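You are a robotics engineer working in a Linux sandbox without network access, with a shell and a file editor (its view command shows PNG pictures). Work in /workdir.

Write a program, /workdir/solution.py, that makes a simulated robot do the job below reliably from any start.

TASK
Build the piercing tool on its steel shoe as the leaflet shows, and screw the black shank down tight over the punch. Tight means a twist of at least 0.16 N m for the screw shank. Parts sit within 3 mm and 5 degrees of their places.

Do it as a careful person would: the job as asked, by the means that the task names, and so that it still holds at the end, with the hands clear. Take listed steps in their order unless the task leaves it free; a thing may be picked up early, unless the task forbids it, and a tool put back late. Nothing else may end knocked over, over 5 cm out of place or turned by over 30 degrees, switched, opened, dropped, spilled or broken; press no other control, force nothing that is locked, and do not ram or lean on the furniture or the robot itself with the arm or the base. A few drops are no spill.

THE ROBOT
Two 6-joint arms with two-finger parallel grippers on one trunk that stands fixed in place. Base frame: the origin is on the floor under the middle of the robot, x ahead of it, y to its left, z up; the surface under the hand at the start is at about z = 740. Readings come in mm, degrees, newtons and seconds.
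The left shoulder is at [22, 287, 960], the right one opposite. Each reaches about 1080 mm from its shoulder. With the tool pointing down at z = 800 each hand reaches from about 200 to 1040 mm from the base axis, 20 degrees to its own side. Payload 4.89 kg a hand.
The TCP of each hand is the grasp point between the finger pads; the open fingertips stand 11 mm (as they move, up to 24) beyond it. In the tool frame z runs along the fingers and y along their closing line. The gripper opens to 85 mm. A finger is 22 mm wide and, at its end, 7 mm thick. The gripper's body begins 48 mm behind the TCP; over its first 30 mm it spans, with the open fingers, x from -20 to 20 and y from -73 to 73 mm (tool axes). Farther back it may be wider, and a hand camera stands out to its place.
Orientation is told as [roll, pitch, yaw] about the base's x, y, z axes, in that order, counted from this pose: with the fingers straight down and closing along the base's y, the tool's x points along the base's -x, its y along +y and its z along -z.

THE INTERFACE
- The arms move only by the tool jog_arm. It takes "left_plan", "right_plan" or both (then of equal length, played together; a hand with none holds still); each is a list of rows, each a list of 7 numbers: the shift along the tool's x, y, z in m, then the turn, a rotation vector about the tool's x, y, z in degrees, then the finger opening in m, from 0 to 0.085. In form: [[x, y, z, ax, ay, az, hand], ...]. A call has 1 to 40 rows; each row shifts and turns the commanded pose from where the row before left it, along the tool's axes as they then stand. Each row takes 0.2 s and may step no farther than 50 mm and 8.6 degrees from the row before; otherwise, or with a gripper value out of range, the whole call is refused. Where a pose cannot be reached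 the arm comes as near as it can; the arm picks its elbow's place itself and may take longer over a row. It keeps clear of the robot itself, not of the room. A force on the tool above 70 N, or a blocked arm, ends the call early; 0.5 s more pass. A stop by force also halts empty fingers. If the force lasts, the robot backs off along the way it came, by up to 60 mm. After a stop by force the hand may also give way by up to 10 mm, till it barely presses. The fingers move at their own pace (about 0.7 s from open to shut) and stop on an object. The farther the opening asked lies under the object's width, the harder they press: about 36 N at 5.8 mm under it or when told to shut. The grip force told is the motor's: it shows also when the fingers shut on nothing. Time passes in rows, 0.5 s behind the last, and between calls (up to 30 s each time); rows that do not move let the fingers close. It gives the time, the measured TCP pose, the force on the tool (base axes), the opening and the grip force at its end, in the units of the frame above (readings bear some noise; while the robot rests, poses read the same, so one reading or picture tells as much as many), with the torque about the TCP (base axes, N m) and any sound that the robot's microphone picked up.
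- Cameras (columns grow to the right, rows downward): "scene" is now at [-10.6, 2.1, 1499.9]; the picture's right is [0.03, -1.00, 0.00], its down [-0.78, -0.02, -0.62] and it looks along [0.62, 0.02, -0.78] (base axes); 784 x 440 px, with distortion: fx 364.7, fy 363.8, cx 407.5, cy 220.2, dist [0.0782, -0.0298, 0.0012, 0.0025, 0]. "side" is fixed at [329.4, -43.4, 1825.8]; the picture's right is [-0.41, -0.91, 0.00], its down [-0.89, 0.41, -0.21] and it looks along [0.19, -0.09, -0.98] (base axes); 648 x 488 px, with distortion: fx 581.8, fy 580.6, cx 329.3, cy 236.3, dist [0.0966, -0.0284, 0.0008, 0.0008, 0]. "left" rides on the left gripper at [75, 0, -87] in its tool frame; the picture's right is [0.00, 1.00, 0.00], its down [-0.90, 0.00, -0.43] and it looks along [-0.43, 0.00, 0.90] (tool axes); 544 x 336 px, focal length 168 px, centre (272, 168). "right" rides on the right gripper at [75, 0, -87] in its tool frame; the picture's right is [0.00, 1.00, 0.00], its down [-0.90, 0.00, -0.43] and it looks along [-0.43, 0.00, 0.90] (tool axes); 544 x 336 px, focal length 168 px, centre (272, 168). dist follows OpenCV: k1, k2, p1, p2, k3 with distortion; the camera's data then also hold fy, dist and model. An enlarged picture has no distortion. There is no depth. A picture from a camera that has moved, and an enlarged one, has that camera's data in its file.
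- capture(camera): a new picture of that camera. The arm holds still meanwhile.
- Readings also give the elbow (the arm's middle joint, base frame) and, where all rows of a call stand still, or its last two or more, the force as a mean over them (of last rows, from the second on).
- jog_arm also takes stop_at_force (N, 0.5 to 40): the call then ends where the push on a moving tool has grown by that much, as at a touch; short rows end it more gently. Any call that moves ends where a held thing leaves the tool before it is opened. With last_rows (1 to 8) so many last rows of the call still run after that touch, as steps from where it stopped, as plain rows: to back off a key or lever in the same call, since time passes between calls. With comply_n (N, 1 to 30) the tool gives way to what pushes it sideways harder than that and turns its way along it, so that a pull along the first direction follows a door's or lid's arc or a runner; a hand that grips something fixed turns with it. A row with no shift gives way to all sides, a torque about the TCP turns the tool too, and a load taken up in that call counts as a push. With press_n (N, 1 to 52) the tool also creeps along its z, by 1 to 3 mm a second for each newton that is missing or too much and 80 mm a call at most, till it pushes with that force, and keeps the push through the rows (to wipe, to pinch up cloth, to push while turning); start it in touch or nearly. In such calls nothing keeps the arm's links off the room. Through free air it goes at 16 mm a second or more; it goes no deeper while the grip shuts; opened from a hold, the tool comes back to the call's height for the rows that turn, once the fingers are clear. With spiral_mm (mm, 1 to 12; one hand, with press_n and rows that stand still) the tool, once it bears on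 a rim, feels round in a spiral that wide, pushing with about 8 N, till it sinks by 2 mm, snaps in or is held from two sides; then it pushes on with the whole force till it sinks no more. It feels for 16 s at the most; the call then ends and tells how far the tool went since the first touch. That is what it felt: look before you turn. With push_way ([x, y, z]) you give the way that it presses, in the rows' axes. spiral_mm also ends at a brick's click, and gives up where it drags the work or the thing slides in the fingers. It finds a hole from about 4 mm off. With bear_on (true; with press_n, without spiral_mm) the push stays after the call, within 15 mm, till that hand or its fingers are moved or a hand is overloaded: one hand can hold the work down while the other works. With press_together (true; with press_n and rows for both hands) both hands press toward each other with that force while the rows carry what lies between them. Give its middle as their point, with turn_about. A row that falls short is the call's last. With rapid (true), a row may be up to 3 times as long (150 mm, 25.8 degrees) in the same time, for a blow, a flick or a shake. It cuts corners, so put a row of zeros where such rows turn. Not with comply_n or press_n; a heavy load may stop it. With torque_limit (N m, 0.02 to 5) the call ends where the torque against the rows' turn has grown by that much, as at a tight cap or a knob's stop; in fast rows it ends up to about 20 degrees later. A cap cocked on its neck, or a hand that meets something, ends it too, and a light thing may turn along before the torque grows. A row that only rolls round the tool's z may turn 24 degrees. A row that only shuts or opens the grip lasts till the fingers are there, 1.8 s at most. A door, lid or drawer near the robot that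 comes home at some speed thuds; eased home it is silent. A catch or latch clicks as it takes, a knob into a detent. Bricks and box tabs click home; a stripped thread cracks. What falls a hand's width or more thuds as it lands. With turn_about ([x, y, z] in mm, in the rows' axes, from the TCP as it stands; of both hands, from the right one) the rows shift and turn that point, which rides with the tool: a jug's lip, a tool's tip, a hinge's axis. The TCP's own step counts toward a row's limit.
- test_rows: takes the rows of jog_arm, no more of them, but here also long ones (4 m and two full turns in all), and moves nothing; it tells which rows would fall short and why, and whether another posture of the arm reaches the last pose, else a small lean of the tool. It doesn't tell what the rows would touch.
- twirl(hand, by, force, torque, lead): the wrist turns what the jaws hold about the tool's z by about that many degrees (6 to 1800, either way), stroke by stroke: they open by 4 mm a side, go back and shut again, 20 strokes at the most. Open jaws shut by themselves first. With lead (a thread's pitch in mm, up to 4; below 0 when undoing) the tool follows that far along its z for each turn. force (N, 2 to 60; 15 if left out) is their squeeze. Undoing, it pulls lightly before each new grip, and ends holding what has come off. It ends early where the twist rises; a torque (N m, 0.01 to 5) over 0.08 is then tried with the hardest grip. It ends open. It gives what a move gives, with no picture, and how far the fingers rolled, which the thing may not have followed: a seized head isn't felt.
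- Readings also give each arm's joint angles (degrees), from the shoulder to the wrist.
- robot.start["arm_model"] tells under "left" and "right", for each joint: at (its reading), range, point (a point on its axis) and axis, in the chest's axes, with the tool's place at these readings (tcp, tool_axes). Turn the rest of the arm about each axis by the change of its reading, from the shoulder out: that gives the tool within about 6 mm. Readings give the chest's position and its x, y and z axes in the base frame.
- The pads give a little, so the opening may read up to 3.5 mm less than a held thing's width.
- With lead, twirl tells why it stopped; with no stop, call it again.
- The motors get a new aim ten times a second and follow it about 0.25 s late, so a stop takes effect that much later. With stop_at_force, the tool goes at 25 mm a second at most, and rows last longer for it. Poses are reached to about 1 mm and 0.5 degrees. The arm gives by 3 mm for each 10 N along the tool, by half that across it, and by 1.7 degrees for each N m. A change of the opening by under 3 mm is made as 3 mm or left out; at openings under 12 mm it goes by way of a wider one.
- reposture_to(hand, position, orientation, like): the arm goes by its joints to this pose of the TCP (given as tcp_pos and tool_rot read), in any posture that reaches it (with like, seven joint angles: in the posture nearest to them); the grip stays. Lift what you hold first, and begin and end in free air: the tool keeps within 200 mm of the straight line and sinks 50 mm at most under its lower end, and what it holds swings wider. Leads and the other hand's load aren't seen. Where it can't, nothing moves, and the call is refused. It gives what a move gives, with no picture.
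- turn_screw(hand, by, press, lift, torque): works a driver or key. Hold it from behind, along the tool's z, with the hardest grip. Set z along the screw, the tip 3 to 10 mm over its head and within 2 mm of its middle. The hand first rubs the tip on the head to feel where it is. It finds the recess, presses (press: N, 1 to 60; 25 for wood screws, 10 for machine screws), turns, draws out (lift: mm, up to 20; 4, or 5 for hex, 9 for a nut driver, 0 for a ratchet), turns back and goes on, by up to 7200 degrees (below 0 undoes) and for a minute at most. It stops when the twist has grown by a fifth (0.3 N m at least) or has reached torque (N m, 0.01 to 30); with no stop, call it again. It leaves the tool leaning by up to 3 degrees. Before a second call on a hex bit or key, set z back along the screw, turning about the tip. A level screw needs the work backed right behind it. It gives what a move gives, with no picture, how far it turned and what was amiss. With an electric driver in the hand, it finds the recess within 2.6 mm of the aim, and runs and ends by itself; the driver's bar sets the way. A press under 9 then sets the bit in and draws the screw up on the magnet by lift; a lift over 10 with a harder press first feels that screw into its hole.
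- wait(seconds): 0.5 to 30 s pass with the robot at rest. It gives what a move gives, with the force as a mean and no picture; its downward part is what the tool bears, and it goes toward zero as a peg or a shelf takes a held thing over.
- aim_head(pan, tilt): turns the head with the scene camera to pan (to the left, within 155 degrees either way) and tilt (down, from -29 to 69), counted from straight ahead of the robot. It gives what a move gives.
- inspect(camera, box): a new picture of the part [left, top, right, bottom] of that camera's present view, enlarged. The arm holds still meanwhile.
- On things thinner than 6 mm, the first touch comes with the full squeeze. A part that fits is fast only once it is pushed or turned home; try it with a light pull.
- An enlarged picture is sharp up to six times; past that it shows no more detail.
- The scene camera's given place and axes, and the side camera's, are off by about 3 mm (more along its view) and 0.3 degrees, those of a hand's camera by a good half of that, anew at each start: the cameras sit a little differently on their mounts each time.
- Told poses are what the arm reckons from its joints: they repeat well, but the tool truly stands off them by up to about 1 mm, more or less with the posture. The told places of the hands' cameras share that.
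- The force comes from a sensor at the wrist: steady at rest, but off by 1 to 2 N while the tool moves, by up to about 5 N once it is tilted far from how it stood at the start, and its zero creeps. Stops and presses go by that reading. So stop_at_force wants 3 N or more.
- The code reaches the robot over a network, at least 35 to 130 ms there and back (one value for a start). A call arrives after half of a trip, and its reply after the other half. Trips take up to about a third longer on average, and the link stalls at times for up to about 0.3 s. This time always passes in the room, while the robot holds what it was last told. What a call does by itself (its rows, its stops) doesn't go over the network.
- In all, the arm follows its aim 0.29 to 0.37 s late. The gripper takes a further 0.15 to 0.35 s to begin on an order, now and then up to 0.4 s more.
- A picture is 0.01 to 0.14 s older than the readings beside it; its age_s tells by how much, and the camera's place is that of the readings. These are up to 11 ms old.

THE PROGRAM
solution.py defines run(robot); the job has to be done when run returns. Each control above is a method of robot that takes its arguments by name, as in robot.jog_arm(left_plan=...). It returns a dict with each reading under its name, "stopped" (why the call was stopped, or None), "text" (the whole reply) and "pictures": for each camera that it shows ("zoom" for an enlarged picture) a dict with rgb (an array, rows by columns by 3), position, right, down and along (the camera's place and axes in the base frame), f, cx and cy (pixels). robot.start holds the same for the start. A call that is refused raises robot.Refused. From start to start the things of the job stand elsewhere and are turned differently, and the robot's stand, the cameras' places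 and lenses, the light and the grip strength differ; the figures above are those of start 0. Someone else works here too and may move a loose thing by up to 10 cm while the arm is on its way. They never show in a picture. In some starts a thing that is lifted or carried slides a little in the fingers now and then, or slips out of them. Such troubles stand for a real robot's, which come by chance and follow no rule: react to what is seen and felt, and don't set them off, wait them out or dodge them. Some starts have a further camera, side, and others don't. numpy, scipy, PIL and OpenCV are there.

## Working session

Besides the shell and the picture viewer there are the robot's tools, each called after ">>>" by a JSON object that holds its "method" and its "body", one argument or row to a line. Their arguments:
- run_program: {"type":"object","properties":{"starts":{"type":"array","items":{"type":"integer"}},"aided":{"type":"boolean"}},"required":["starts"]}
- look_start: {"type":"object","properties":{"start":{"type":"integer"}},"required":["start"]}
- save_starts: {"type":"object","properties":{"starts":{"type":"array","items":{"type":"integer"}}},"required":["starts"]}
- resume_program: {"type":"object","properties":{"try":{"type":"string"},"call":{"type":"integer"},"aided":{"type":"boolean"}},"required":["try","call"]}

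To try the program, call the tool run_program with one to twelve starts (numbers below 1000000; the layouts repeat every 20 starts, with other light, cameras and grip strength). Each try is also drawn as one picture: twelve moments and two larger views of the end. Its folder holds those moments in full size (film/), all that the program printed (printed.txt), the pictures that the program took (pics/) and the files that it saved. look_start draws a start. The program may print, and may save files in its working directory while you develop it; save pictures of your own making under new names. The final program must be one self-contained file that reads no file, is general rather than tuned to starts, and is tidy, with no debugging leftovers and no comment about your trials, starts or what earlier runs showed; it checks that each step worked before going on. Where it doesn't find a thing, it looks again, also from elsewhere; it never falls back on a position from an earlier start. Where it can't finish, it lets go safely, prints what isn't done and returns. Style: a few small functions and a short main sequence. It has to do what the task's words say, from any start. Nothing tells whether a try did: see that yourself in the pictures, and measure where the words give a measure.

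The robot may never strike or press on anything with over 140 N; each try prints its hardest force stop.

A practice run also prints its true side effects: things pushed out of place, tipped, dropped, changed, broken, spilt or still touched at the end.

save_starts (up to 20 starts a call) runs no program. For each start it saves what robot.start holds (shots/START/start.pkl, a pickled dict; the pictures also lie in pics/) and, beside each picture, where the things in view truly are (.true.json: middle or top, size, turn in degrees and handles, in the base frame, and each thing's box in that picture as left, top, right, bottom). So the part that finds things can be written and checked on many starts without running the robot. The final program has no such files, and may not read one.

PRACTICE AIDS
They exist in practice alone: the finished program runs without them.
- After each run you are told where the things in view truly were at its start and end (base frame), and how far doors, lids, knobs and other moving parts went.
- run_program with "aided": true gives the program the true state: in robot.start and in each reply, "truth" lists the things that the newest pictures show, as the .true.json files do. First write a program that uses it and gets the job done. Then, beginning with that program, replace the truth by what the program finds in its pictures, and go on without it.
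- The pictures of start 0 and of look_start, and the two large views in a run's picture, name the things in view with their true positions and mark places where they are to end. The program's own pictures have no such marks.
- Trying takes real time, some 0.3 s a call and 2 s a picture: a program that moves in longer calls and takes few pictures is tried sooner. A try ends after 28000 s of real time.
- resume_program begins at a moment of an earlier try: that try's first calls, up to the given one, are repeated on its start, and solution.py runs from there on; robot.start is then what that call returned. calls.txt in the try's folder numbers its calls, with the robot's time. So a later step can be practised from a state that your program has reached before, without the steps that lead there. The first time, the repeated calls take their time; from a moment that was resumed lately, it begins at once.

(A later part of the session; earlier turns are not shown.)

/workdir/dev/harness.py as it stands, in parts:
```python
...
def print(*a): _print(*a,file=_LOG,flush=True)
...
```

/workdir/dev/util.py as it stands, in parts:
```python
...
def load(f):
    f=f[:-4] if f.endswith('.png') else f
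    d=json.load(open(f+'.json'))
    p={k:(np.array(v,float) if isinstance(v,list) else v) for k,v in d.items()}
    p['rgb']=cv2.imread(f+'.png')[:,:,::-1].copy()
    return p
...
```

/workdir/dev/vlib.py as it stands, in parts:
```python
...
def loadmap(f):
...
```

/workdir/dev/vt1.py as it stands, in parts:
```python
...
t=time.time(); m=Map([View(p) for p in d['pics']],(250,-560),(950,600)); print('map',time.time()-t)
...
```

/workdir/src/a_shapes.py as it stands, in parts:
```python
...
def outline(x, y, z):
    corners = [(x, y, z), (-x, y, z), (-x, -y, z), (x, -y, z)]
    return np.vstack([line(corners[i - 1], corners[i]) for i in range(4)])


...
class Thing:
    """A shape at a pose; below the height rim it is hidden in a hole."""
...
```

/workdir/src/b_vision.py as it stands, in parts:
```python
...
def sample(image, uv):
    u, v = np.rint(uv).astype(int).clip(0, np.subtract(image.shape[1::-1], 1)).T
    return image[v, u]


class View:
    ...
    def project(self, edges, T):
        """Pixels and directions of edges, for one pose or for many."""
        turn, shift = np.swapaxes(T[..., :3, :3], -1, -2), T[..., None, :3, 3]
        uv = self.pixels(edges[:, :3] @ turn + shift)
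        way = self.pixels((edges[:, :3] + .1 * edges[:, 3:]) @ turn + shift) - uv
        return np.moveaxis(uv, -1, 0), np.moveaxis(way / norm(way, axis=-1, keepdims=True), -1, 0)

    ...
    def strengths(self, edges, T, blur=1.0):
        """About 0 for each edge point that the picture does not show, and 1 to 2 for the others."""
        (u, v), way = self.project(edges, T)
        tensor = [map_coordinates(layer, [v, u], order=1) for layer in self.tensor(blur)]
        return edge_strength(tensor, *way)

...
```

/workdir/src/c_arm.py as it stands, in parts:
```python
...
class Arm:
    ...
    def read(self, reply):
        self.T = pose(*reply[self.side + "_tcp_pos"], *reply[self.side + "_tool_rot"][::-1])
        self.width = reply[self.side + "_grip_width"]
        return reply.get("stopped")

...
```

```bash
cd /workdir; cat src/c_arm.py src/d_cell.py
```

```text
# ---------------------------------------------------------------- arms

class Trouble(Exception):
    """Something did not work, but may when it is tried again."""


def look(robot, camera, points, fix=np.eye(4)):
    """An enlarged picture of the place where these points are."""
    whole = View(robot.capture(camera=camera)["pictures"][camera])
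    uv = whole.pixels(np.asarray(points, float))
    size = np.array(whole.rgb.shape[1::-1])
    box = np.r_[np.clip(uv.min(0) - 4, 0, size - 20), np.clip(uv.max(0) + 4, 20, size)]
    return View(robot.inspect(camera=camera, box=box.astype(int).tolist())["pictures"]["zoom"], fix)


def fingertips(gap):
    """How far the fingertips stand beyond the TCP at this opening."""
    return np.sqrt(57.5 ** 2 - (gap / 2 - 5.5) ** 2) - 33


def clearance(hand, gap, points):
    """The room between points and a hand that comes down along its fingers."""
    x, y, z = carry(inv(hand), points).T
    g, tip = gap / 2, -fingertips(gap)
    boxes = [(-11, 11, g, g + 7.5, tip - 1), (-11, 11, g, g + 15, tip + 8), (-20, 20, g, g + 31, tip + 35),
             (-20, 20, 0, 73, 45), (-45, 45, 0, 73, 75), (-100, -44, 0, 30, 62)]
    return min(np.hypot(x - x.clip(x0, x1), abs(y) - abs(y).clip(y0, y1))[z > z0].min(initial=99)
               for x0, x1, y0, y1, z0 in boxes)


class Arm:
    FLIP = np.array([-1, 1, -1])  # from the hand's frame to the tool's
    UNDERSIDE = np.array([(0, y, -25) for y in (-35, 0, 35)]
                         + [(x, y, 45) for x in (-85, -40, 0, 30) for y in (-55, 0, 55)])

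    def __init__(self, robot, side):
        self.robot, self.side, self.sign = robot, side, 1 if side == "left" else -1
        self.base = np.add(robot.start["chest position"], robot.start["arm_model"][side]["point"][0])[:2]
        self.door, self.home = pose(500, 450 * self.sign, 1060), pose(450, 850 * self.sign, 1080, 30 * self.sign)
        self.gap, self.fix, self.shoe = 60, np.eye(4), None
        self.read(robot.start)

    def read(self, reply):
        self.T = pose(*reply[self.side + "_tcp_pos"], *reply[self.side + "_tool_rot"][::-1])
        self.width = reply[self.side + "_grip_width"]
        return reply.get("stopped")

    def rows(self, goals, step, turn):
        rows, T = [], self.T
        for goal in goals:
            a, b = numbers(T), numbers(goal)
            count = int(max(norm((b - a)[:3]) / step, norm((b - a)[3:]) / turn)) + 1
            for between in np.linspace(a, b, count + 1)[1:]:
                D, T = inv(T) @ pose(*between), pose(*between)
                rotation = Rotation.from_matrix(D[:3, :3]).as_rotvec(degrees=True)
                rows.append(np.r_[D[:3, 3] * self.FLIP / 1000, rotation * self.FLIP, self.gap / 1000].tolist())
        return rows

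    def jog(self, rows, **options):
        """Plays rows and then one that stands still; tells whether they ran to their end."""
        rows = rows + [[0] * 6 + [self.gap / 1000]]
        return not any(self.read(self.robot.jog_arm(**{self.side + "_plan": rows[i:i + 40]}, **options))
                       for i in range(0, len(rows), 40))

    def move(self, *goals, step=45, **options):
        return self.jog(self.rows(goals, step, 7), **options)

    def fingers(self, gap):
        self.gap = gap
        self.jog([])

    def reaches(self, *goals):
        rows = self.rows(goals, 2000, 60)
        return "every row is in reach" in self.robot.test_rows(**{self.side + "_plan": rows})["text"]

    def feel(self):
        """Presses down lightly and feels round in a spiral until the held part sinks."""
        self.jog(self.rows([self.T] * 4, 1, 1), press_n=10, spiral_mm=4, push_way=(-self.T[2, :3] * self.FLIP).tolist())

    def look_at(self, thing, margin=12):
        corners = itertools.product((-margin, margin), (-margin, margin), (0,))
        hull = thing.hull()
        return look(self.robot, self.side, np.vstack([hull[hull[:, 2] > thing.rim] + c for c in corners]), self.fix)


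# ---------------------------------------------------------------- grasps

LEAN = 62  # the hand's pitch when it stands a part up


class Grasp:
    """A hand pose on a part, the width it closes on, and the hand's pitch for setting the part down."""

    def __init__(self, part, point, yaw, lean=0, beyond=0, width=None, later=None):
        self.part, self.width = part, width or part.shape.width
        self.hand = pose(*carry(part.T, np.array(point)), yaw, lean) @ pose(z=fingertips(self.width) - beyond)
        self.held = inv(self.hand) @ part.T
        self.later, self.gap = lean if later is None else later, 0


def grasps(part, floor):
    """Groups of ways to grip a part that rests at the height floor, the better groups first."""
    shape, around = part.shape, range(-165, 180, 15)
    top = (0, 0, shape.height - shape.depth)
    if not shape.stack:
        yield [Grasp(part, top, bearing(part.T[:, 0]) + turn) for turn in (0, 180)]
    elif tilt(part.T) < 30:
        yield [Grasp(part, top, yaw) for yaw in around]
        yield [Grasp(part, top, yaw, -15) for yaw in around]
    elif tilt(part.T) > 150:
        r, _, length = shape.stack[0]
        yield [Grasp(part, (0, 0, length / 3), yaw, LEAN - 90, length / 4, 2 * r, LEAN) for yaw in around]
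    else:
        yield from lying_grasps(part, floor)


def lying_grasps(part, floor):
    """Leaning, so that it can be stood up; else from straight above, across it or by its ends."""
    shape, heading = part.shape, bearing(part.T[:, 2])

    def grasp(part, along, yaw, lean=0, side=0, **more):
        over = carry(part.T, np.array([0, side, along]))[2] - floor - 1.5 - 11 * abs(np.sin(np.radians(lean)))
        return Grasp(part, (0, side, along), yaw, lean, min(10, over / np.cos(np.radians(lean))), **more)

    ways = [part, part.at(part.T @ pose(z=shape.height, pitch=180))][:2 if len(shape.stack) == 1 else 1]
    yield [grasp(way, shape.hold, bearing(-way.T[:, 2]), LEAN - tilt(way.T), later=LEAN) for way in ways]
    _, z0, z1 = max(shape.stack)
    for places in ([shape.hold], np.arange(z0 - 3, z1 + 4, 6)):
        yield [grasp(part, along, heading + turn) for along in places for turn in (0, 180)]
    if shape.height < 70:
        yield [grasp(part, shape.height / 2, heading + turn, side=side, width=shape.height)
               for turn in (-90, 90) for side in (0, -8, 8)]


# ---------------------------------------------------------------- the bench

class Bench:
    """What stands where, and the two arms, of which one works while the other is parked."""

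    def __init__(self, robot):
        self.robot, self.arms, self.arm = robot, [Arm(robot, "left"), Arm(robot, "right")], None
        self.fixed, self.loose, self.mistaken, self.grasp = [], [], [], None
        self.offset = np.zeros(3)  # from where the head sees things to where the hands do

    def missing(self):
        return KIT - Counter(thing.kind for thing in self.fixed + self.loose)

    def doubt(self, part, why):
        self.loose.remove(part)
        self.mistaken.append(part)
        raise Trouble(f"the {part.kind} {why}")

    def points(self, but=None):
        return np.vstack([np.zeros((0, 3))] + [thing.hull() for thing in self.fixed + self.loose if thing is not but])

    def floor(self, point):
        """The height of the table, or of a flat thing, under a point."""
        tops = [t.T[2, 3] + t.shape.height for t in self.fixed + self.loose if t.shape.flat and t.covers(point)]
        return max([TABLE] + [top for top in tops if top < point[2]])

    def use(self, arm):
        """Parks the working arm and brings in another, or none."""
        if self.arm not in (arm, None):
            self.arm.move(raised(self.arm.T, max(20, 920 - self.arm.T[2, 3])), self.arm.door, self.arm.home)
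        if arm not in (self.arm, None):
            arm.move(arm.door)
        self.arm = arm

    def travel(self, goal):
        """Takes the hand, with what it holds, over whatever is in the way."""
        arm, heights = self.arm, np.full((200, 300), TABLE)
        body = arm.UNDERSIDE
        if self.grasp:
            body = np.r_[body, carry(self.grasp.held, self.grasp.part.shape.hull)]

        def cells(points):
            return tuple((points[:, :2] / 10 + (50, 150)).astype(int).T)

        def lowest(T):
            points = carry(T, body)
            return T[2, 3] + (heights[cells(points)] - points[:, 2]).max() + 25

        points = self.points()
        np.maximum.at(heights, cells(points), points[:, 2])
        heights = maximum_filter(heights, 7)
        step = 28 if self.grasp else 45
        a, b = numbers(arm.T), numbers(goal)
        way = np.linspace(a, b, int(max(norm((b - a)[:2]) / step, norm((b - a)[3:]) / 7)) + 2)
        z = np.array([lowest(pose(*stop)) for stop in way]).clip(min(a[2], b[2]) if self.grasp else way[:, 2])
        z[0], z[-1] = max(z[0], a[2]), max(z[-1], b[2])
        way[:, 2] = np.minimum(np.maximum.accumulate(z), np.maximum.accumulate(z[::-1])[::-1])
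        if not arm.move(*[pose(*stop) for stop in way], goal, step=step + 1):
            raise Trouble("the arm was stopped on its way")
        if norm((arm.T - goal)[:3, 3]) > 3:
            arm.move(goal, step=10)

    def choose(self, options, hands, gap, least, rise=40, but=None):
        """Of options with these hand poses, the one in reach that leaves the most room and the wrist at ease."""
        points, rated = self.points(but), []
        for option, hand in zip(options, hands):
            out = hand[:2, 3] - self.arm.base
            yaw, room = numbers(hand)[3], clearance(hand, gap, points)
            if room >= least and abs(yaw) < 166:
                rated.append((abs(yaw - bearing(out) * (norm(out) > 850)) / 1000 - min(room, 10), option, hand))
        rated.sort(key=lambda entry: entry[0])
        return next((option for _, option, hand in rated if self.arm.reaches(raised(hand, rise), hand)), None)
```

```bash
cd /workdir; cat src/f_find.py
```

```text
# ---------------------------------------------------------------- finding things

KIT = Counter(block=1, plate=1, stripper=1, shank=1, spring=2, bush=2, button=1, pillar=2, punch=1, pin=1)
SLOTS = {"pillar": ((-63, -21, 21, 63), 6), "punch": ((-21, 21), 6), "pin": ((-63, 63), 20)}  # in the block


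def corners(low, high):
    return list(itertools.product(*zip(low, high), (TABLE, TABLE + 60)))


def maps(bench):
    """Maps of the table: from the head with both arms out of the way, and then from the hands."""
    bench.use(None)
    tiles = [corners((x, y), (x + 370, y + 620)) for x in (250, 590) for y in (-600, -20)]
    chart = Map([look(bench.robot, "scene", tile) for tile in tiles], (280, -560), (960, 600))
    chart.eye += bench.offset
    yield chart
    for y, x in itertools.product((0, 320, -320), (760, 480)):
        bench.use(bench.arms[y < 0])
        bench.travel(pose(x, y, 1030))
        low, high = (x - 200, y - 200), (x + 170, y + 200)
        yield Map([look(bench.robot, bench.arm.side, corners(low, high), bench.arm.fix)], low, high)


def rests(kind, tilts):
    """For each tilt, the turns of a thing that look different."""
    shape = SHAPES[kind]
    count = int(np.ptp(shape.hull, axis=0).max() / 2) + 6
    return [[shape.rest(yaw, pitch) for yaw in np.arange(1 if shape.stack and pitch % 180 == 0 else count) * 360 / count]
            for pitch in tilts]


def locate(bench, chart, kind, seat):
    """Fits for a part as it is laid out; given a seat, also for one that has fallen or is stuck over that."""
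    shape, expected, found = SHAPES[kind], [], []

    def is_possible(thing):
        return (-420 < (thing.mid - bench.fixed[0].mid)[1] < 550 and chart.has_colour(thing)
                and not any(thing.is_like(other) for other in bench.fixed + bench.loose + bench.mistaken))

    if kind in SLOTS:
        places, z = SLOTS[kind]
        expected += [Thing(kind, block.T @ pose(x, 0, z), TABLE + 30)
                     for block in bench.loose if block.kind == "block" for x in places]
    if seat and seat.kind == kind:
        expected += [seat.at(raised(seat.T, z)) for z in np.arange(0, TABLE + 125 - seat.T[2, 3], 3)]
    if seat or kind not in SLOTS:
        near = list(itertools.product((-30, 0, 30), repeat=2))
        spots = {(x, y, bench.floor((x + dx, y + dy, TABLE + 35)) if seat else TABLE)
                 for x, y in chart.cells for dx, dy in near}
        found = (thing for thing in chart.search(kind, rests(kind, shape.tilts[:None if seat else 1]), spots)
                 if abs(thing.hull()[:, 2].min() - bench.floor(thing.mid)) < 2 and is_possible(thing))
    found = [fit(chart, thing, (1.5, 1.5, 0, 3, 0, 0))[0] for thing in itertools.islice(found, 12)]
    fits = [fit(chart, thing, (3, 3, 0, 0, 0, 0)) for thing in expected] + [(t, chart.score(t, 1., chart.open)) for t in found]
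    return sorted((pair for pair in fits if is_possible(pair[0])), key=lambda pair: -pair[1])


def survey(bench, seat=None):
    """Brings the list of loose things up to date; seat is the place of the part that is being built in."""
    for least in (.42, .3):
        for number, chart in enumerate(maps(bench)):
            if number == 0:
                bench.loose = [thing for thing in bench.loose if is_there(bench, chart, thing)]
            for thing in bench.fixed + bench.loose:
                chart.hide(thing)
            for kind in bench.missing().elements():
                for thing, score in locate(bench, chart, kind, seat)[:1]:
                    if score > least:
                        bench.loose.append(thing)
                        chart.hide(thing)
            if not bench.missing():
                return


def is_there(bench, chart, thing):
    middle = chart.pixels(thing.mid)
    return (fit(chart, thing, (3, 3, 0, 0, 0, 0))[1] > .35
            or any(cv2.pointPolygonTest(chart.outline(other), middle, False) > 0
                   for other in bench.fixed[2:] if norm(other.mid - chart.eye) < norm(thing.mid - chart.eye)))


def find(bench, seat):
    """A loose part for this seat."""
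    def parts():
        return [thing for thing in bench.loose if thing.kind == seat.kind]

    if bench.missing():
        survey(bench, seat)
    if not parts():
        bench.mistaken = []
        raise Trouble(f"the {seat.kind} is not to be seen")
    return min(parts(), key=lambda part: norm((part.mid - seat.mid)[:2]))


def find_shoe(bench):
    """Finds the shoe and the leaflet behind it, and measures the shoe with both hands' cameras."""
    for chart in maps(bench):
        found = chart.search("shoe", rests("shoe", [0]), [(*cell, TABLE) for cell in chart.cells])
        shoe, score = fit(chart, found[0], (1.5, 1.5, 0, 3, 0, 0)) if found else (None, 0)
        if score > .55:
            break
    else:
        raise Trouble("the shoe is not to be seen")
    behind = [(shoe.mid[0] + 210, shoe.mid[1] + y, TABLE) for y in (-80, 0, 80)]
    leaflets = chart.search("leaflet", [[pose(yaw=yaw / 2) for yaw in range(-20, 21)]], behind)
    bench.fixed = [shoe] + leaflets[:1]
    for arm in bench.arms[::-1]:
        bench.use(arm)
        calibrate(bench, shoe)
    bench.offset += (bench.arm.shoe - shoe.T)[:3, 3]
    bench.fixed[0] = shoe.at(bench.arm.shoe)


def calibrate(bench, shoe):
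    """Measures the shoe, and how the hand's camera truly sits, from three views of the shoe."""
    arm, views = bench.arm, []
    for place in ((0, 0, 130, 0), (0, -25, 80, -80), (0, 25, 80, 80)):
        bench.travel(shoe.T @ pose(*place))
        views.append(arm.look_at(shoe))
        if len(views) == 1:
            shoe, score = fit(views[0], shoe, (12, 12, 0, 3, 0, 0))

    def unpack(q):
        return pose(*q[:3], *q[3:6] / 3), shoe.T @ pose(q[6], q[7], 0, q[8])

    def cost(q, blur):
        fix, T = unpack(q)
        for view in views:
            view.correct(fix)
        return (.002 * q[:3] @ q[:3] + .02 * q[3:6] @ q[3:6]
                - sum(view.strengths(shoe.shape.marks, T, blur).mean() for view in views))

    q = np.zeros(9)
    for blur in (6., 3., 1.5, 1.):
        q = minimize(cost, q, (blur,), "L-BFGS-B", options={"eps": .01, "maxiter": 40}).x
    if cost(q, 1.) > -3:
        raise Trouble("the shoe is not where it was seen")
    arm.fix, arm.shoe = unpack(q)
```

```bash
cd /workdir; cat src/e_work.py; cat dev/harness.py
```

```text
# ---------------------------------------------------------------- handling

def plan_seat(bench, grasp, seat):
    """The turn of a part in its seat that suits the hand, or None if it cannot go there with this grasp."""
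    goals = [seat.T @ pose(yaw=yaw) for yaw in range(0, 360, 180 if seat.shape.flat else 15) if tilt(grasp.held) < 20]
    return bench.choose(goals, [goal @ inv(grasp.held) for goal in goals], grasp.width + 12, .1, seat.entry + 25)


def plan_grasp(bench, part, seat):
    """The best grasp in reach; if there is one, a grasp that can take the part straight to its seat."""
    others = []
    for least, spare in ((3, 14), (1, 7), (.1, 7)):
        for group in grasps(part, bench.floor(part.mid)):
            gap = min(85, group[0].width + spare)
            grasp = bench.choose(group, [grasp.hand for grasp in group], gap, least, but=part)
            if grasp:
                grasp.gap = gap
                if tilt(part.T) > 30 or plan_seat(bench, grasp, seat) is not None:
                    return grasp
                others.append(grasp)
    if not others:
        bench.doubt(part, "is out of reach")
    return others[0]


def approach(bench, part, seat):
    """Brings the open hand before a part and looks at it closely; gives the grasp."""
    arm = bench.arm
    turn = 4 if part.shape.flat else 10 if 30 < tilt(part.T) < 150 else 0
    for _ in range(3):
        grasp = plan_grasp(bench, part, seat)
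        arm.gap = grasp.gap
        bench.travel(grasp.hand @ pose(z=carry(grasp.held, part.shape.hull)[:, 2].max() + 50))
        view = arm.look_at(part, 14)
        seen, score = fit(view, grasp.part, (9, 9, 0, turn, 0, 0))
        if score < .3 or not view.has_colour(seen):
            bench.doubt(part, "is not where it was seen")
        bench.loose[bench.loose.index(part)] = seen
        shift, part = norm(seen.mid - part.mid), seen
        if shift < 4:
            break
    bench.loose.remove(part)
    grasp.hand = part.T @ inv(grasp.held)
    return grasp


def pick(bench, part, seat):
    arm, grasp = bench.arm, approach(bench, part, seat)
    arm.move(grasp.hand @ pose(z=carry(grasp.held, part.shape.hull)[:, 2].max() + 28))
    if not arm.move(grasp.hand, step=4, stop_at_force=6):
        raise Trouble(f"the fingers met something at the {part.kind}")
    arm.fingers(0)
    if abs(arm.width - grasp.width) > 3.5:
        arm.fingers(grasp.gap)
        raise Trouble(f"the fingers did not close on the {part.kind}")
    x, _, z, _, pitch, _ = numbers(inv(arm.T) @ grasp.hand)
    grasp.held, bench.grasp = pose(x, 0, z, 0, pitch) @ grasp.held, grasp
    arm.move(raised(arm.T, 30), step=10)
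    check_grip(bench)


def check_grip(bench):
    if bench.arm.width < 4:
        raise Trouble(f"the {bench.grasp.part.kind} has slipped out of the fingers")


def bring(bench, goal, height):
    """Carries the held part to that height over its goal, allowing for how it has slid in the fingers."""
    arm, grasp = bench.arm, bench.grasp
    bench.travel(raised(goal, height + 20) @ inv(grasp.held))
    check_grip(bench)
    part = Thing(grasp.part.kind, arm.T @ grasp.held)
    seen, score = fit(arm.look_at(part), part, (0, 0, 7.5, 0, 6, 0), arm.T @ pose(z=-18), stiff=.03)
    grasp.held = inv(arm.T) @ seen.T
    arm.move(raised(goal, height) @ inv(grasp.held), step=5, stop_at_force=8)
    for _ in range(3):
        miss = (goal - arm.T @ grasp.held)[:2, 3]
        if norm(miss) > .6:
            arm.move(pose(*miss * .8) @ arm.T)
    check_grip(bench)


def lower(bench, goal, force):
    """Lowers the held part until it bears on something; gives its height over the goal."""
    def height():
        return (bench.arm.T @ bench.grasp.held - goal)[2, 3]

    if height() > -2:
        bench.arm.move(raised(bench.arm.T, -height() - 3), step=2, stop_at_force=force)
    check_grip(bench)
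    return height()


def release(bench, back):
    arm, bench.grasp = bench.arm, None
    arm.fingers(min(85, arm.width + 12))
    arm.move(arm.T @ pose(z=back), step=12)


def set_down(bench):
    """Puts the held part on a free place of the table; a leaning grasp turns it towards upright."""
    arm, grasp, shape = bench.arm, bench.grasp, bench.grasp.part.shape
    turned = pose(yaw=90 * arm.sign, pitch=grasp.later) @ grasp.held
    turned = pose(*-carry(turned, shape.mid)) @ turned
    turned = raised(turned, TABLE - carry(turned, shape.hull)[:, 2].min())
    points = bench.points()[:, :2]
    spots = sorted(itertools.product(range(380, 600, 30), np.arange(-90, 330, 30) * arm.sign),
                   key=lambda spot: norm(spot - arm.T[:2, 3]) / 100 - min(120, norm(points - spot, axis=1).min()))
    for goal in (pose(*spot) @ turned for spot in spots):
        if bench.choose([True], [goal @ inv(grasp.held)], 60, 10):
            bring(bench, goal, 8)
            lower(bench, goal, 4)
            release(bench, 50)
            return bench.loose.append(Thing(grasp.part.kind, goal))
    raise Trouble("there is no free place on the table")


def insert(bench, goal, entry):
    """Lowers the held part into its seat, feeling for the way in where it catches."""
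    arm = bench.arm
    bring(bench, goal, entry + 5)
    for _ in range(3):
        if lower(bench, goal, 6) < 5.5 or lower(bench, goal, 8) < 5.5:
            return
        arm.feel()
    if lower(bench, goal, 8) > 5.5:
        arm.move(raised(arm.T, (goal - arm.T @ bench.grasp.held)[2, 3] + entry + 10), step=8)
        raise Trouble(f"the {bench.grasp.part.kind} does not go in")


def tighten(bench):
    for _ in range(4):
        stopped = bench.arm.read(bench.robot.twirl(hand=bench.arm.side, by=1400, force=15, torque=.25, lead=2))
        if stopped:
            return "rose to the torque" in stopped
    return False


def is_seated(bench, part):
    seen, score = fit(bench.arm.look_at(part), part, (1.5, 1.5, 6, 0, 0, 0), stiff=.03)
    return score > .35 and abs(seen.mid[2] - part.mid[2]) < 3.5


# ---------------------------------------------------------------- the job

# kind, its foot's place on the shoe, the height at which it begins to enter, and of the hole's rim
STEPS = [
    ("pin", pose(31, -26, 11), 25, 25),
    ("button", pose(0, 0, 15), 25, 25),
    ("pillar", pose(0, -55, 5), 25, 25),
    ("pillar", pose(0, 55, 5), 25, 25),
    ("stripper", pose(0, 0, 39, 90), 118, 0),
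    ("spring", pose(0, -55, 51), 118, 0),
    ("spring", pose(0, 55, 51), 118, 0),
    ("plate", pose(0, 0, 83, 90), 118, 0),
    ("bush", pose(0, -55, 84), 118, 97),
    ("bush", pose(0, 55, 84), 118, 97),
    ("punch", pose(0, 0, 43), 105, 104),
    ("shank", pose(0, 0, 103.4), 117, 0),
]


def begin(bench):
    for arm in bench.arms:
        if arm is not bench.arm:
            arm.move(arm.home)
    bench.robot.aim_head(pan=0, tilt=52)
    find_shoe(bench)
    survey(bench)
    return True


def build_in(bench, kind, place, entry, rim):
    """Takes a part to its seat, or one move nearer to that; tells whether it is seated."""
    seat = Thing(kind, bench.fixed[0].T @ place, TABLE + rim)
    part = find(bench, seat)
    bench.use(min(bench.arms, key=lambda arm: max(norm(part.mid[:2] - arm.base), norm(seat.mid[:2] - arm.base))
                  - 60 * (arm is bench.arm)))
    seat = seat.at(bench.arm.shoe @ place)
    seat.entry = entry - place[2, 3]
    pick(bench, part, seat)
    goal = plan_seat(bench, bench.grasp, seat)
    if goal is None:
        set_down(bench)
        return False
    insert(bench, goal, seat.entry)
    if kind == "shank":
        tighten(bench)
        goal = raised(goal, -6.4)
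    release(bench, part.shape.depth + 18)
    if not is_seated(bench, seat.at(goal)):
        raise Trouble(f"the {kind} is not in its seat")
    bench.fixed.append(seat.at(goal))
    bench.mistaken = []
    return True


def recover(bench):
    """Puts down what the hand still holds, or draws the empty hand back."""
    arm = bench.arm
    if bench.grasp and arm.jog([]) and arm.width > 4:
        try:
            return set_down(bench)
        except Trouble as trouble:
            print(trouble)
            arm.move(raised(arm.T, TABLE - arm.T[2, 3]), step=5, stop_at_force=4)
            release(bench, 0)
    bench.grasp = None
    if arm and arm.T[2, 3] < 950:
        arm.move(arm.T @ pose(z=40), step=10)


def persist(bench, action, *details):
    for _ in range(10):
        try:
            if action(bench, *details):
                return True
        except (Trouble, bench.robot.Refused) as trouble:
            print(trouble)
            recover(bench)
    return False


def run(robot):
    bench, steps = Bench(robot), list(STEPS)
    if persist(bench, begin):
        while steps and persist(bench, build_in, *steps[0]):
            steps.pop(0)
    bench.use(None)
    if steps:
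        print("not done:", ", ".join(step[0] for step in steps))


# ================================================================ practice harness (not part of the final file)
import pickle as _pk, time as _time, traceback as _tb
np.set_printoptions(suppress=True, linewidth=200)
_LOG=open('log.txt','w'); _print=print
def print(*a): _print(*a,file=_LOG,flush=True)
_NAMES={'stop pin':'pin','die button':'button','guide pillar':'pillar','stripper plate':'stripper','die spring':'spring','punch plate':'plate','guide bush':'bush','piercing punch':'punch','screw shank':'shank','die shoe':'shoe','pillar block':'block','leaflet':'leaflet'}
class _S: n=0; truth=[]; bench=None; drops={}; rng=None; maps=0; last=None; saved=0
def _who(skip=2):
    return '>'.join(f.name for f in _tb.extract_stack()[:-skip] if f.name not in ('run','_run0','persist','<genexpr>','<listcomp>','<module>','jog','call','<lambda>','_wrap','build_in') and 'solution' in f.filename)[-40:]
class _Robot:
    def __init__(s,r): s.r=r; s.start=r.start; s.Refused=r.Refused
    def __getattr__(s,name):
        def call(**kw):
            side=next((k[:-5] for k in kw if k.endswith('_plan')),kw.get('hand'))
            b=_S.bench
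            if name=='jog_arm' and b and b.grasp and _S.drops.get(b.grasp.part.kind,0)>0 and _who().endswith(_DROP_IN) and len(kw[side+'_plan'])>3:
                _S.drops[b.grasp.part.kind]-=1
                rows=kw[side+'_plan']; k=int(_S.rng.integers(0,len(rows)-1))
                rows=[list(r) for r in rows[:k+4]]
                for r in rows[k:]: r[6]=min(.085,(b.arm.width+7)/1000)
                print(f'INJECT drop {b.grasp.part.kind} row {k}/{len(kw[side+"_plan"])}')
                s.r.jog_arm(**{side+'_plan':rows}); _S.n+=2
                rep=dict(s.r.jog_arm(**{side+'_plan':[[0]*7]})); rep['stopped']='injected drop'
            else:
                rep=getattr(s.r,name)(**kw); _S.n+=1
            if name in('capture','inspect') and 'truth' in rep: _S.truth=(_S.truth+list(rep['truth']))[-140:]; _S.last=rep['truth']
            if side and name!='test_rows':
                st=(rep['stopped'] or '').replace('the force on the tool changed','force').replace('stopped in row ','STOP')[:70]
                print(f"   #{_S.n} {side[0]} t={rep['clock']:.0f} {_who()} p={rep[side+'_tcp_pos']} r={rep[side+'_tool_rot']} F={rep[side+'_wrist_force']} w={rep[side+'_grip_width']} {st}")
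            return rep
        return call
def _err(t,truth):
    c=[(np.array(x['centre'])-[0,0,4*(t.kind=='plate')]-t.mid,x['tilt']) for x in truth or [] if _NAMES.get(x['name'])==t.kind]
    if not c: return ''
    e,tl=min(c,key=lambda p:norm(p[0])); return f'err={e.round(1)} tilt={tl}'+(' WRONG' if norm(e)>6 and t.kind!='leaflet' else '')
def _draw(view,things,name):
    im=np.ascontiguousarray(view.rgb[:,:,::-1])
    for t in things:
        for u,v in view.pixels(carry(t.T,t.edges(view)[:,:3])):
            if 0<=u<im.shape[1]-1 and 0<=v<im.shape[0]-1: im[int(round(v)),int(round(u))]=(0,0,255)
    cv2.imwrite(name,im[::-1,::-1] if isinstance(view,Map) else im,[cv2.IMWRITE_JPEG_QUALITY,92])
_fit=fit
def fit(view,thing,span,pivot=None,stiff=0.0):
    t,sc=_fit(view,thing,span,pivot,stiff)
    if not isinstance(view,Map):
        who=_who().split('>')[-1]
        print(f'  FIT#{_S.n} {who} {t.kind} {sc:.2f} {numbers(t.T).round(1)} moved={(t.mid-thing.mid).round(1)} {_err(t,_S.last)}')
        _draw(view,[t],f'fit{_S.n:04d}_{who}_{t.kind}.jpg')
        if _SAVE: _pk.dump(dict(rgb=cv2.imencode('.png',view.rgb)[1],f=view.f,centre=view.centre,axes=view.axes,eye=view.eye,kind=t.kind,T0=thing.T,T=t.T,rim=t.rim,span=span,pivot=pivot,truth=_S.last,hand=_S.bench.arm.T,who=who),open(f'fit{_S.n:04d}.pkl','wb'))
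    return t,sc
_locate=locate
def locate(bench,chart,kind,seat):
    got=_locate(bench,chart,kind,seat); out=[]
    for x,sc in got:
        if not any(x.is_like(o) for o,_ in out): out.append((x,sc))
    print('  MATCH',kind,' | '.join(f'{sc:.2f} {x.mid.round().astype(int)} {tilt(x.T):.0f}' for x,sc in out[:4]),_err(out[0][0],_S.truth) if out and out[0][1]>.3 else 'NONE')
    return got
_Map0=Map.__init__
def _mapinit(s,views,low,high):
    _Map0(s,views,low,high); _S.maps+=1; s.name=f'map{_S.n:04d}'; b=_S.bench
    print(f' MAP#{_S.n}',low,high,'missing',dict(b.missing()))
    if _S.maps>2 or _SAVE:
        _pk.dump(dict(views=[dict(rgb=cv2.imencode('.png',v.rgb)[1],f=v.f,centre=v.centre,axes=v.axes,eye=v.eye) for v in views],low=low,high=high,offset=b.offset,truth=_S.truth,
                 fixed=[(t.kind,t.T,t.rim) for t in b.fixed],loose=[(t.kind,t.T,t.rim) for t in b.loose]),open(s.name+'.pkl','wb'))
    if getattr(_S,'chart',None) is not None: _draw(_S.chart,b.fixed+b.loose,_S.chart.name+'.jpg')
    _S.chart=s
Map.__init__=_mapinit
_survey=survey
def survey(bench,seat=None):
    _S.truth=[]; t0=_time.process_time(); _survey(bench,seat)
    _draw(_S.chart,bench.fixed+bench.loose,_S.chart.name+'.jpg'); _S.chart=None
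    print(f' SURVEY took {_time.process_time()-t0:.0f} s; missing',dict(bench.missing()))
_Bench0=Bench.__init__
def _benchinit(s,robot): _Bench0(s,robot); _S.bench=s
Bench.__init__=_benchinit
_build=build_in
def build_in(bench,kind,*a):
    print(f'===== {kind} #{_S.n}'); return _build(bench,kind,*a)
_recover=recover
def recover(bench):
    print('TROUBLE',_tb.format_exc().strip().split('\n')[-1]); _recover(bench)
_run0=run
def run(robot):
    _S.rng=np.random.default_rng(int(np.sum(robot.start['pictures']['scene']['rgb']))); 
    _S.drops={k:1 for k in _S.rng.permutation(_DROP_KINDS)[:_DROPS]} if _DROPS else {}
    try: _run0(_Robot(robot))
    except Exception: print('CRASH',_tb.format_exc())
    print('END', _S.n)
    _print(sum('TROUBLE' in l for l in open('log.txt')),'troubles;',[l.strip() for l in open('log.txt') if l.startswith(('not done','CRASH'))])
```

```bash
cd /workdir; cat dev/vlib.py dev/vt9.py dev/vt5.py dev/vt8.py; cat st.sh lg.sh; ls -la /tmp/bench*.pkl; ls runs; ls runs/014_start43 | head -80
```

```text
import sys,glob,pickle,time,os
for f in ('a_shapes','b_vision'): exec(open(f'/workdir/src/{f}.py').read())
np.set_printoptions(suppress=True,linewidth=200)
NAMES={'stop pin':'pin','die button':'button','guide pillar':'pillar','stripper plate':'stripper','die spring':'spring','punch plate':'plate','guide bush':'bush','piercing punch':'punch','screw shank':'shank','die shoe':'shoe','pillar block':'block','leaflet':'leaflet'}
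def loadlook(f):
    d=pickle.load(open(f,'rb')); d['pic']['rgb']=cv2.imdecode(d['pic']['rgb'],1); return d
def rests(kind, tilts):
    shape = SHAPES[kind]
    count = int(np.ptp(shape.hull, axis=0).max() / 2) + 6
    return [[shape.rest(yaw, pitch) for yaw in np.arange(1 if shape.stack and pitch % 180 == 0 else count) * 360 / count] for pitch in tilts]
def mkview(d):
    v=View(dict(rgb=cv2.imdecode(d['rgb'],1),f=d['f'],cx=d['centre'][0]+.5,cy=d['centre'][1]+.5,right=d['axes'][:,0],down=d['axes'][:,1],along=d['axes'][:,2],position=d['eye'])); return v
def loadmap(f):
    d=pickle.load(open(f,'rb'))
    if 'pics' in d:
        m=Map([View(p) for p in d['pics']],(280,-560),(960,600)); d['fixed']=d['loose']=[]
    else:
        m=Map([mkview(v) for v in d['views']],d['low'],d['high'])
        if len(d['views'])>1: m.eye+=d['offset']
    d['truth']=list({(t['name'],tuple(t['centre'])):t for t in d['truth']}.values())
    return m,d
def truething(m,t):
    k=NAMES[t['name']]; s=SHAPES[k]; c=np.array(t['centre'])
    if 30<t['tilt']<150:
        g=[Thing(k,pose(c[0],c[1],TABLE)@r) for r in rests(k,[min(s.tilts,key=lambda a:abs(a-t['tilt']))])[0]]
    else: g=[Thing(k,pose(c[0],c[1],t['foot_top_z'][0],t['yaw']),770*(k in('pin','pillar','punch') and t['foot_top_z'][0]>742))]
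    return g
exec(open('dev/vlib.py').read())
# cache true poses and false candidates for scoring tests
def head(run,n): return next(f for f in sorted(glob.glob(f'runs/{run}/map*.pkl')) if int(f[-8:-4])>n and len(pickle.load(open(f,'rb'))['views'])==4)
cases=[(head('014_start43',133),['pillar','shank']),(head('014_start26',215),['pillar','shank','pin']),(head('014_start26',103),['button']),(head('014_start27',121),['button','shank']),(head('014_start28',294),['bush','shank','punch']),(head('014_start28',382),['punch']),(head('013_start25',325),['shank','pin','button'])]
out=[]
G=np.mgrid[-40:41:2,-40:41:2,:1].reshape(3,-1).T
for f,kinds in cases[int(sys.argv[1])::2]:
  for kind in kinds:
    t0=time.time(); m,d=loadmap(f); sh=SHAPES[kind]
    tr=[t for t in d['truth'] if NAMES.get(t['name'])==kind]
    t=max(tr,key=lambda t:t['tilt']); c=np.array(t['centre'])
    true=search([m],kind,sh.turns(2,[max(t['tilt'],.001)]),[c],np.mgrid[-4:5:1,-4:5:1,:1].reshape(3,-1).T)[0]
    true=fit([m],true,(1.5,1.5,0,3,0,0))[0]
    known=[Thing(*k) for k in d['fixed']+d['loose']]; known=[k for k in known if not (k.kind==kind and norm(k.mid-c)<10)]
    m.hide(*known); op=m.open.copy(); m.hide(true)
    sy=known[0].mid[1]
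    pts=[np.array((x,y,765.)) for x in range(320,960,80) for y in np.arange(sy-380,sy+550,80)]
    c_=search([m],kind,sh.turns(8),pts,G); fl=[]
    for x in c_:
        if m.has_colour(x) and all(norm(x.mid-o.mid)>12 for o in fl): fl.append(x)
        if len(fl)>=25: break
    fl=[fit([m],x,(1.5,1.5,0,3,0,0))[0] for x in fl]
    print(f,kind,t['tilt'],round(time.time()-t0),flush=True)
    out.append((f,kind,t['tilt'],true.T,[x.T for x in fl],np.packbits(op),np.packbits(m.open)))
pickle.dump(out,open(f'/tmp/bench{sys.argv[1]}.pkl','wb'))
exec(open('dev/vlib.py').read())
from collections import defaultdict
R=defaultdict(list)
for f in sorted(glob.glob('runs/010_*/look*_pick_*.pkl'))+sorted(glob.glob('runs/010_*/look*_placed_*.pkl')):
    d=loadlook(f); k=d['kind']; v=View(d['pic'],d['fix'])
    rim=770 if (k in('pin','pillar','punch') and d['tag']=='pick') else {'pin':765,'button':765,'pillar':765,'bush':837,'punch':844}.get(k,0)*(d['tag']=='placed')
    t=Thing(k,d['T'],rim)
    if d['tag']=='pick': s,sc=fit(v,t,(9,9,0,10 if tilt(t.T)>30 else 0 if t.shape.stack else 4,0,0))
    else: s,sc=fit(v,t,(1.5,1.5,6,0,0,0),stiff=.03)
    tr=[np.array(x['centre'])-[0,0,4*(k=='plate')]-s.mid for x in d['truth'] if NAMES.get(x['name'])==k]
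    e=min(tr,key=norm) if tr else np.full(3,99)
    R[d['tag'],k].append(f'{sc:.2f}/{norm(e):.1f}'+('' if v.has_colour(s) else 'T'))
for k in R: print(k,' '.join(R[k]))
exec(open('dev/vlib.py').read())
ims=[]
for run,n,kind in (('43',133,'pillar'),('26',215,'pillar'),('26',103,'button'),('27',121,'button'),('26',700,'plate'),('28',294,'bush')):
    fs=sorted(glob.glob(f'runs/014_start{run}/map*.pkl'))
    f=next(f for f in fs if int(f[-8:-4])>n and len(pickle.load(open(f,'rb'))['views'])==4)
    m,d=loadmap(f); m0,_=loadmap(fs[0]) 
    t=max((t for t in d['truth'] if NAMES.get(t['name'])==kind),key=lambda t:t['tilt']); print(f,t)
    c=m.pixels(np.array(t['centre'])).astype(int)
    ims.append(cv2.resize(np.ascontiguousarray(m.rgb[c[1]-100:c[1]+100,c[0]-100:c[0]+100,::-1][::-1,::-1]),None,fx=2,fy=2,interpolation=cv2.INTER_CUBIC))
cv2.imwrite('/tmp/m.png',np.vstack([np.hstack(ims[:3]),np.hstack(ims[3:])]))
th=Thing('pillar',pose(600,0,760,0,80)); E=th.edges(m); T=np.tile(th.T,(2000,1,1)); m.tensor(1.)
t0=time.time(); m.strengths(E,T); print(len(E),(time.time()-t0)/len(E)/2000*1e9,'ns'); t0=time.time(); [th.edges(m) for _ in range(100)]; print((time.time()-t0)*10,'ms')
#!/bin/bash
# st.sh RUN [from] [count] : story of the troubles
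awk '/^===== /{if(!b)b=1} b' runs/$1/log.txt | grep -E "INJECT|TROUBLE|MATCH|CRASH|not done|FIT#[0-9]+ (approach|is_seated).*(WRONG| 0\.[0-3][0-9] \[)|^=====" | sed -E 's/<run_path>.Trouble: //; s/ +/ /g' | awk '/^=====/{h=$0;next} {if(h){print h;h=""} print}' | tail -n +${2:-1} | head -${3:-40} | cut -c1-165
#!/bin/bash
# lg.sh run pattern before after
grep -E -B${3:-3} -A${4:-3} "$2" runs/$1/log.txt | sed -E 's/stopped in row ([0-9]+) \((left|right) hand\): /STOP\1 /; s/the force on the tool changed.*/force/; s/the held thing left.*/LEFT/; s/ T=\[[^]]*\]//' | cut -c1-190
-rw-r--r-- 1 agent agent 4003071 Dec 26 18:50 /tmp/bench0.pkl
-rw-r--r-- 1 agent agent 2669736 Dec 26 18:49 /tmp/bench1.pkl
002_start0
003_start0
004_start0
005_start0
006_start0
007_start20
007_start21
007_start22
008_start3
008_start5
009_start3
009_start5
010_start1
010_start14
010_start15
010_start2
010_start6
010_start7
011_start0
012_start23
013_start23
013_start25
014_start26
014_start27
014_start28
014_start43
calls.txt
film
film.png
fit0015_calibrate_shoe.jpg
fit0026_calibrate_shoe.jpg
fit0056_approach_pin.jpg
fit0064_bring_pin.jpg
fit0070_is_seated_pin.jpg
fit0075_approach_button.jpg
fit0105_approach_button.jpg
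fit0113_bring_button.jpg
fit0120_is_seated_button.jpg
fit0125_approach_pillar.jpg
fit0196_approach_pillar.jpg
fit0244_approach_pillar.jpg
fit0252_bring_pillar.jpg
fit0258_is_seated_pillar.jpg
fit0263_approach_pillar.jpg
fit0301_approach_pillar.jpg
fit0346_approach_pillar.jpg
fit0431_approach_pillar.jpg
fit0476_approach_pillar.jpg
fit0500_approach_pillar.jpg
fit0545_approach_pillar.jpg
fit0590_approach_pillar.jpg
log.txt
map0011.jpg
map0041.jpg
map0045.jpg
map0045.pkl
map0048.jpg
map0048.pkl
map0051.jpg
map0051.pkl
map0093.jpg
map0093.pkl
map0097.jpg
map0097.pkl
map0100.jpg
map0100.pkl
map0142.jpg
map0142.pkl
map0146.jpg
map0146.pkl
map0149.jpg
map0149.pkl
map0152.jpg
map0152.pkl
map0155.jpg
map0155.pkl
map0160.jpg
map0160.pkl
map0163.jpg
map0163.pkl
map0172.jpg
map0172.pkl
map0182.jpg
map0182.pkl
map0186.jpg
map0186.pkl
map0189.jpg
map0189.pkl
map0192.jpg
map0192.pkl
map0206.jpg
map0206.pkl
map0211.jpg
map0211.pkl
map0214.jpg
map0214.pkl
map0218.jpg
map0218.pkl
map0221.jpg
map0221.pkl
map0226.jpg
map0226.pkl
map0229.jpg
map0229.pkl
map0238.jpg
map0238.pkl
```

View /workdir/start0/pics/000_scene.png

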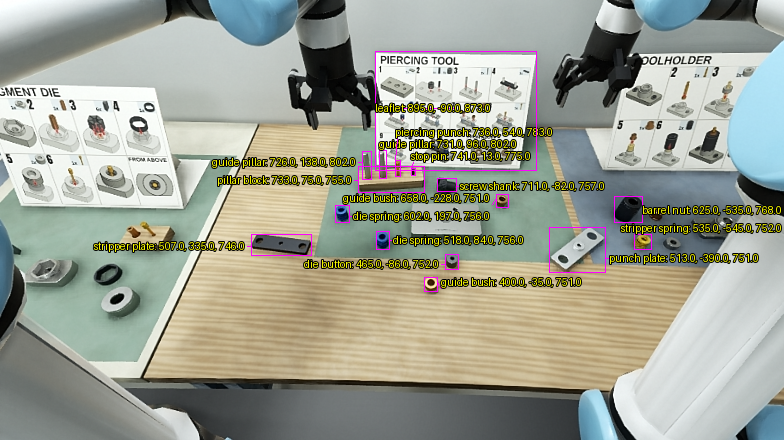

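```bash
cd /workdir; cat > dev/vt10.py <<'E'
exec(open('dev/vlib.py').read())
B=pickle.load(open('/tmp/bench0.pkl','rb'))+pickle.load(open('/tmp/bench1.pkl','rb'))
def feats(m,t,op):
    edges=t.edges(m); uv,way=m.project(edges,t.T); s=np.tanh(m.strengths(edges,t.T,1.)); k=sample(op,uv.T)
    hull=m.outline(t); d=np.array([cv2.pointPolygonTest(hull,(float(u),float(v)),True) for u,v in uv.T])
    return s,way,k,d
def mindir(s,way,k,w=1,n=6):
    ways=np.arange(n)*np.pi/n; W=(np.c_[np.cos(ways),np.sin(ways)]@way)**2*w; K=W*k
    return (K@s/np.maximum(K.sum(1),.8*W.sum(1)+1e-9))
V={'min':lambda s,w,k,d:mindir(s,w,k).min(),
   'mean':lambda s,w,k,d:mindir(s,w,k).mean(),
   'minclip':lambda s,w,k,d:mindir(s.clip(0),w,k).min(),
   'minsil':lambda s,w,k,d:mindir(s,w,k,np.where(d<2,1,.25)).min(),
   'minsilclip':lambda s,w,k,d:mindir(s.clip(0),w,k,np.where(d<2,1,.25)).min(),
   'meansil':lambda s,w,k,d:mindir(s,w,k,np.where(d<2,1,.25)).mean(),
   }
print(' '*28,'  '.join(f'{v:>12}' for v in V))
for f,kind,tl,T,Fs,op,op2 in B:
    m,d=loadmap(f); un=lambda o:np.unpackbits(o)[:m.open.size].reshape(m.open.shape)
    rim=770*(tl<5 and kind in('pin','punch') and T[2,3]>742)
    ft=feats(m,Thing(kind,T,rim),un(op)); ff=[feats(m,Thing(kind,x),un(op2)) for x in Fs]
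    print(f[5:-4].replace('start',''),f'{kind:7}{tl:4.0f}','  '.join(f'{v(*ft):6.2f}/{max([v(*x) for x in ff] or [0]):5.2f}' for v in V.values()))
E
time python3 dev/vt10.py
```

```text
                                      min          mean       minclip        minsil    minsilclip       meansil
014_43/map0142 pillar  114   0.41/ 0.58    0.54/ 0.64    0.50/ 0.61    0.38/ 0.58    0.48/ 0.61    0.53/ 0.59
014_43/map0142 shank   102   0.38/ 0.29    0.43/ 0.38    0.44/ 0.31    0.37/ 0.38    0.46/ 0.39    0.43/ 0.48
014_26/map0112 button   17   0.47/ 0.29    0.51/ 0.34    0.47/ 0.37    0.45/ 0.33    0.45/ 0.37    0.48/ 0.39
014_28/map0303 bush     90   0.42/ 0.33    0.46/ 0.37    0.48/ 0.35    0.44/ 0.37    0.51/ 0.40    0.53/ 0.42
014_28/map0303 shank   102   0.28/ 0.30    0.43/ 0.38    0.45/ 0.35    0.26/ 0.42    0.44/ 0.43    0.44/ 0.46
014_28/map0303 punch     0   0.26/ 0.55    0.52/ 0.56    0.34/ 0.63    0.32/ 0.49    0.35/ 0.54    0.57/ 0.55
013_25/map0332 shank   102   0.41/ 0.24    0.51/ 0.40    0.49/ 0.36    0.41/ 0.29    0.50/ 0.40    0.51/ 0.38
013_25/map0332 pin       0   0.02/ 0.55    0.15/ 0.69    0.02/ 0.56    0.02/ 0.55    0.02/ 0.56    0.19/ 0.69
013_25/map0332 button    0  -0.05/ 0.46    0.05/ 0.48    0.02/ 0.53   -0.07/ 0.42    0.03/ 0.52    0.05/ 0.53
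014_26/map0224 pillar  106   0.27/ 0.50    0.49/ 0.53    0.37/ 0.51    0.19/ 0.45    0.30/ 0.47    0.48/ 0.50
014_26/map0224 shank   102   0.58/ 0.32    0.68/ 0.37    0.61/ 0.32    0.62/ 0.35    0.65/ 0.35    0.73/ 0.48
014_26/map0224 pin       0   0.40/ 0.31    0.42/ 0.42    0.45/ 0.35    0.33/ 0.35    0.39/ 0.38    0.37/ 0.47
014_27/map0130 button   54   0.38/ 0.32    0.50/ 0.38    0.42/ 0.42    0.46/ 0.37    0.49/ 0.37    0.58/ 0.43
014_27/map0130 shank   102   0.52/ 0.38    0.55/ 0.39    0.59/ 0.38    0.44/ 0.40    0.54/ 0.40    0.52/ 0.46
014_28/map0406 punch     0   0.62/ 0.55    0.77/ 0.57    0.67/ 0.63    0.76/ 0.55    0.78/ 0.58    0.83/ 0.55
real	0m15.813s
user	0m13.819s
sys	0m2.485s
```

```bash
cd /workdir; for d in runs/0{07,08,09,10,12,13}_*; do for f in $d/printed.txt $d/log.txt; do [ -f $f ] && grep -H -E "held thing left|LEFT|left the tool" $f | cut -c1-230; done; done | head -30; ls runs/013_start25 | grep -v -E "^(fit|map)"
```

```text
runs/010_start14/printed.txt:   r t=350.2 p=[552.8, -321.8, 869.8] r=[-0.3, 0.2, 0.4] F=[-0.2, -0.7, -0.8] T=[0.1, -0.03, 0.01] w=0.0 g=27.6 stopped in row 5 (right hand): the held thing left the tool; the commanded pose is now th
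runs/010_start14/printed.txt:   r t=444.1 p=[669.4, -300.1, 899.0] r=[0.2, -0.2, -56.0] F=[-0.8, -1.0, -0.5] T=[0.13, -0.08, -0.01] w=0.0 g=27.6 stopped in row 6 (right hand): the held thing left the tool; the commanded pose is no
runs/010_start6/printed.txt:   l t=373.1 p=[684.9, -80.4, 899.2] r=[0.0, 0.1, 29.3] F=[-0.2, -0.6, 0.5] T=[0.1, -0.01, 0.02] w=0.0 g=15.7 stopped in row 4 (left hand): the held thing left the tool; the commanded pose is now the me
runs/010_start7/printed.txt:   l t=75.2 p=[713.2, -20.9, 837.5] r=[0.1, 0.4, 23.5] F=[-0.4, -0.1, -0.5] T=[0.0, -0.05, 0.0] w=0.0 g=21.7 stopped in row 10 (left hand): the held thing left the tool; the commanded pose is now the me
runs/010_start7/printed.txt:   l t=102.7 p=[666.5, 65.6, 860.0] r=[0.0, 0.3, 0.0] F=[0.3, -0.1, -0.1] T=[0.01, 0.04, 0.0] w=0.0 g=19.5 stopped in row 11 (left hand): the held thing left the tool; the commanded pose is now the meas
runs/013_start25/printed.txt:   #177 r t=310 build_in>build_in>pick>move p=[724.5, 138.6, 808.0] r=[-0.2, 0.2, 45.0] F=[-0.2, 0.1, -0.1] w=0.0 STOP5 (right hand): the held thing left the tool; the commanded pose i
runs/013_start25/printed.txt:   #317 r t=538 build_in>build_in>set_down>bring>travel>move p=[561.1, -158.9, 797.9] r=[0.3, 30.2, -33.5] F=[0.1, -2.0, 0.0] w=6.1 STOP22 (right hand): the held thing left the tool; the commanded pose
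calls.txt
film
film.png
pics
printed.txt
solution.py
```

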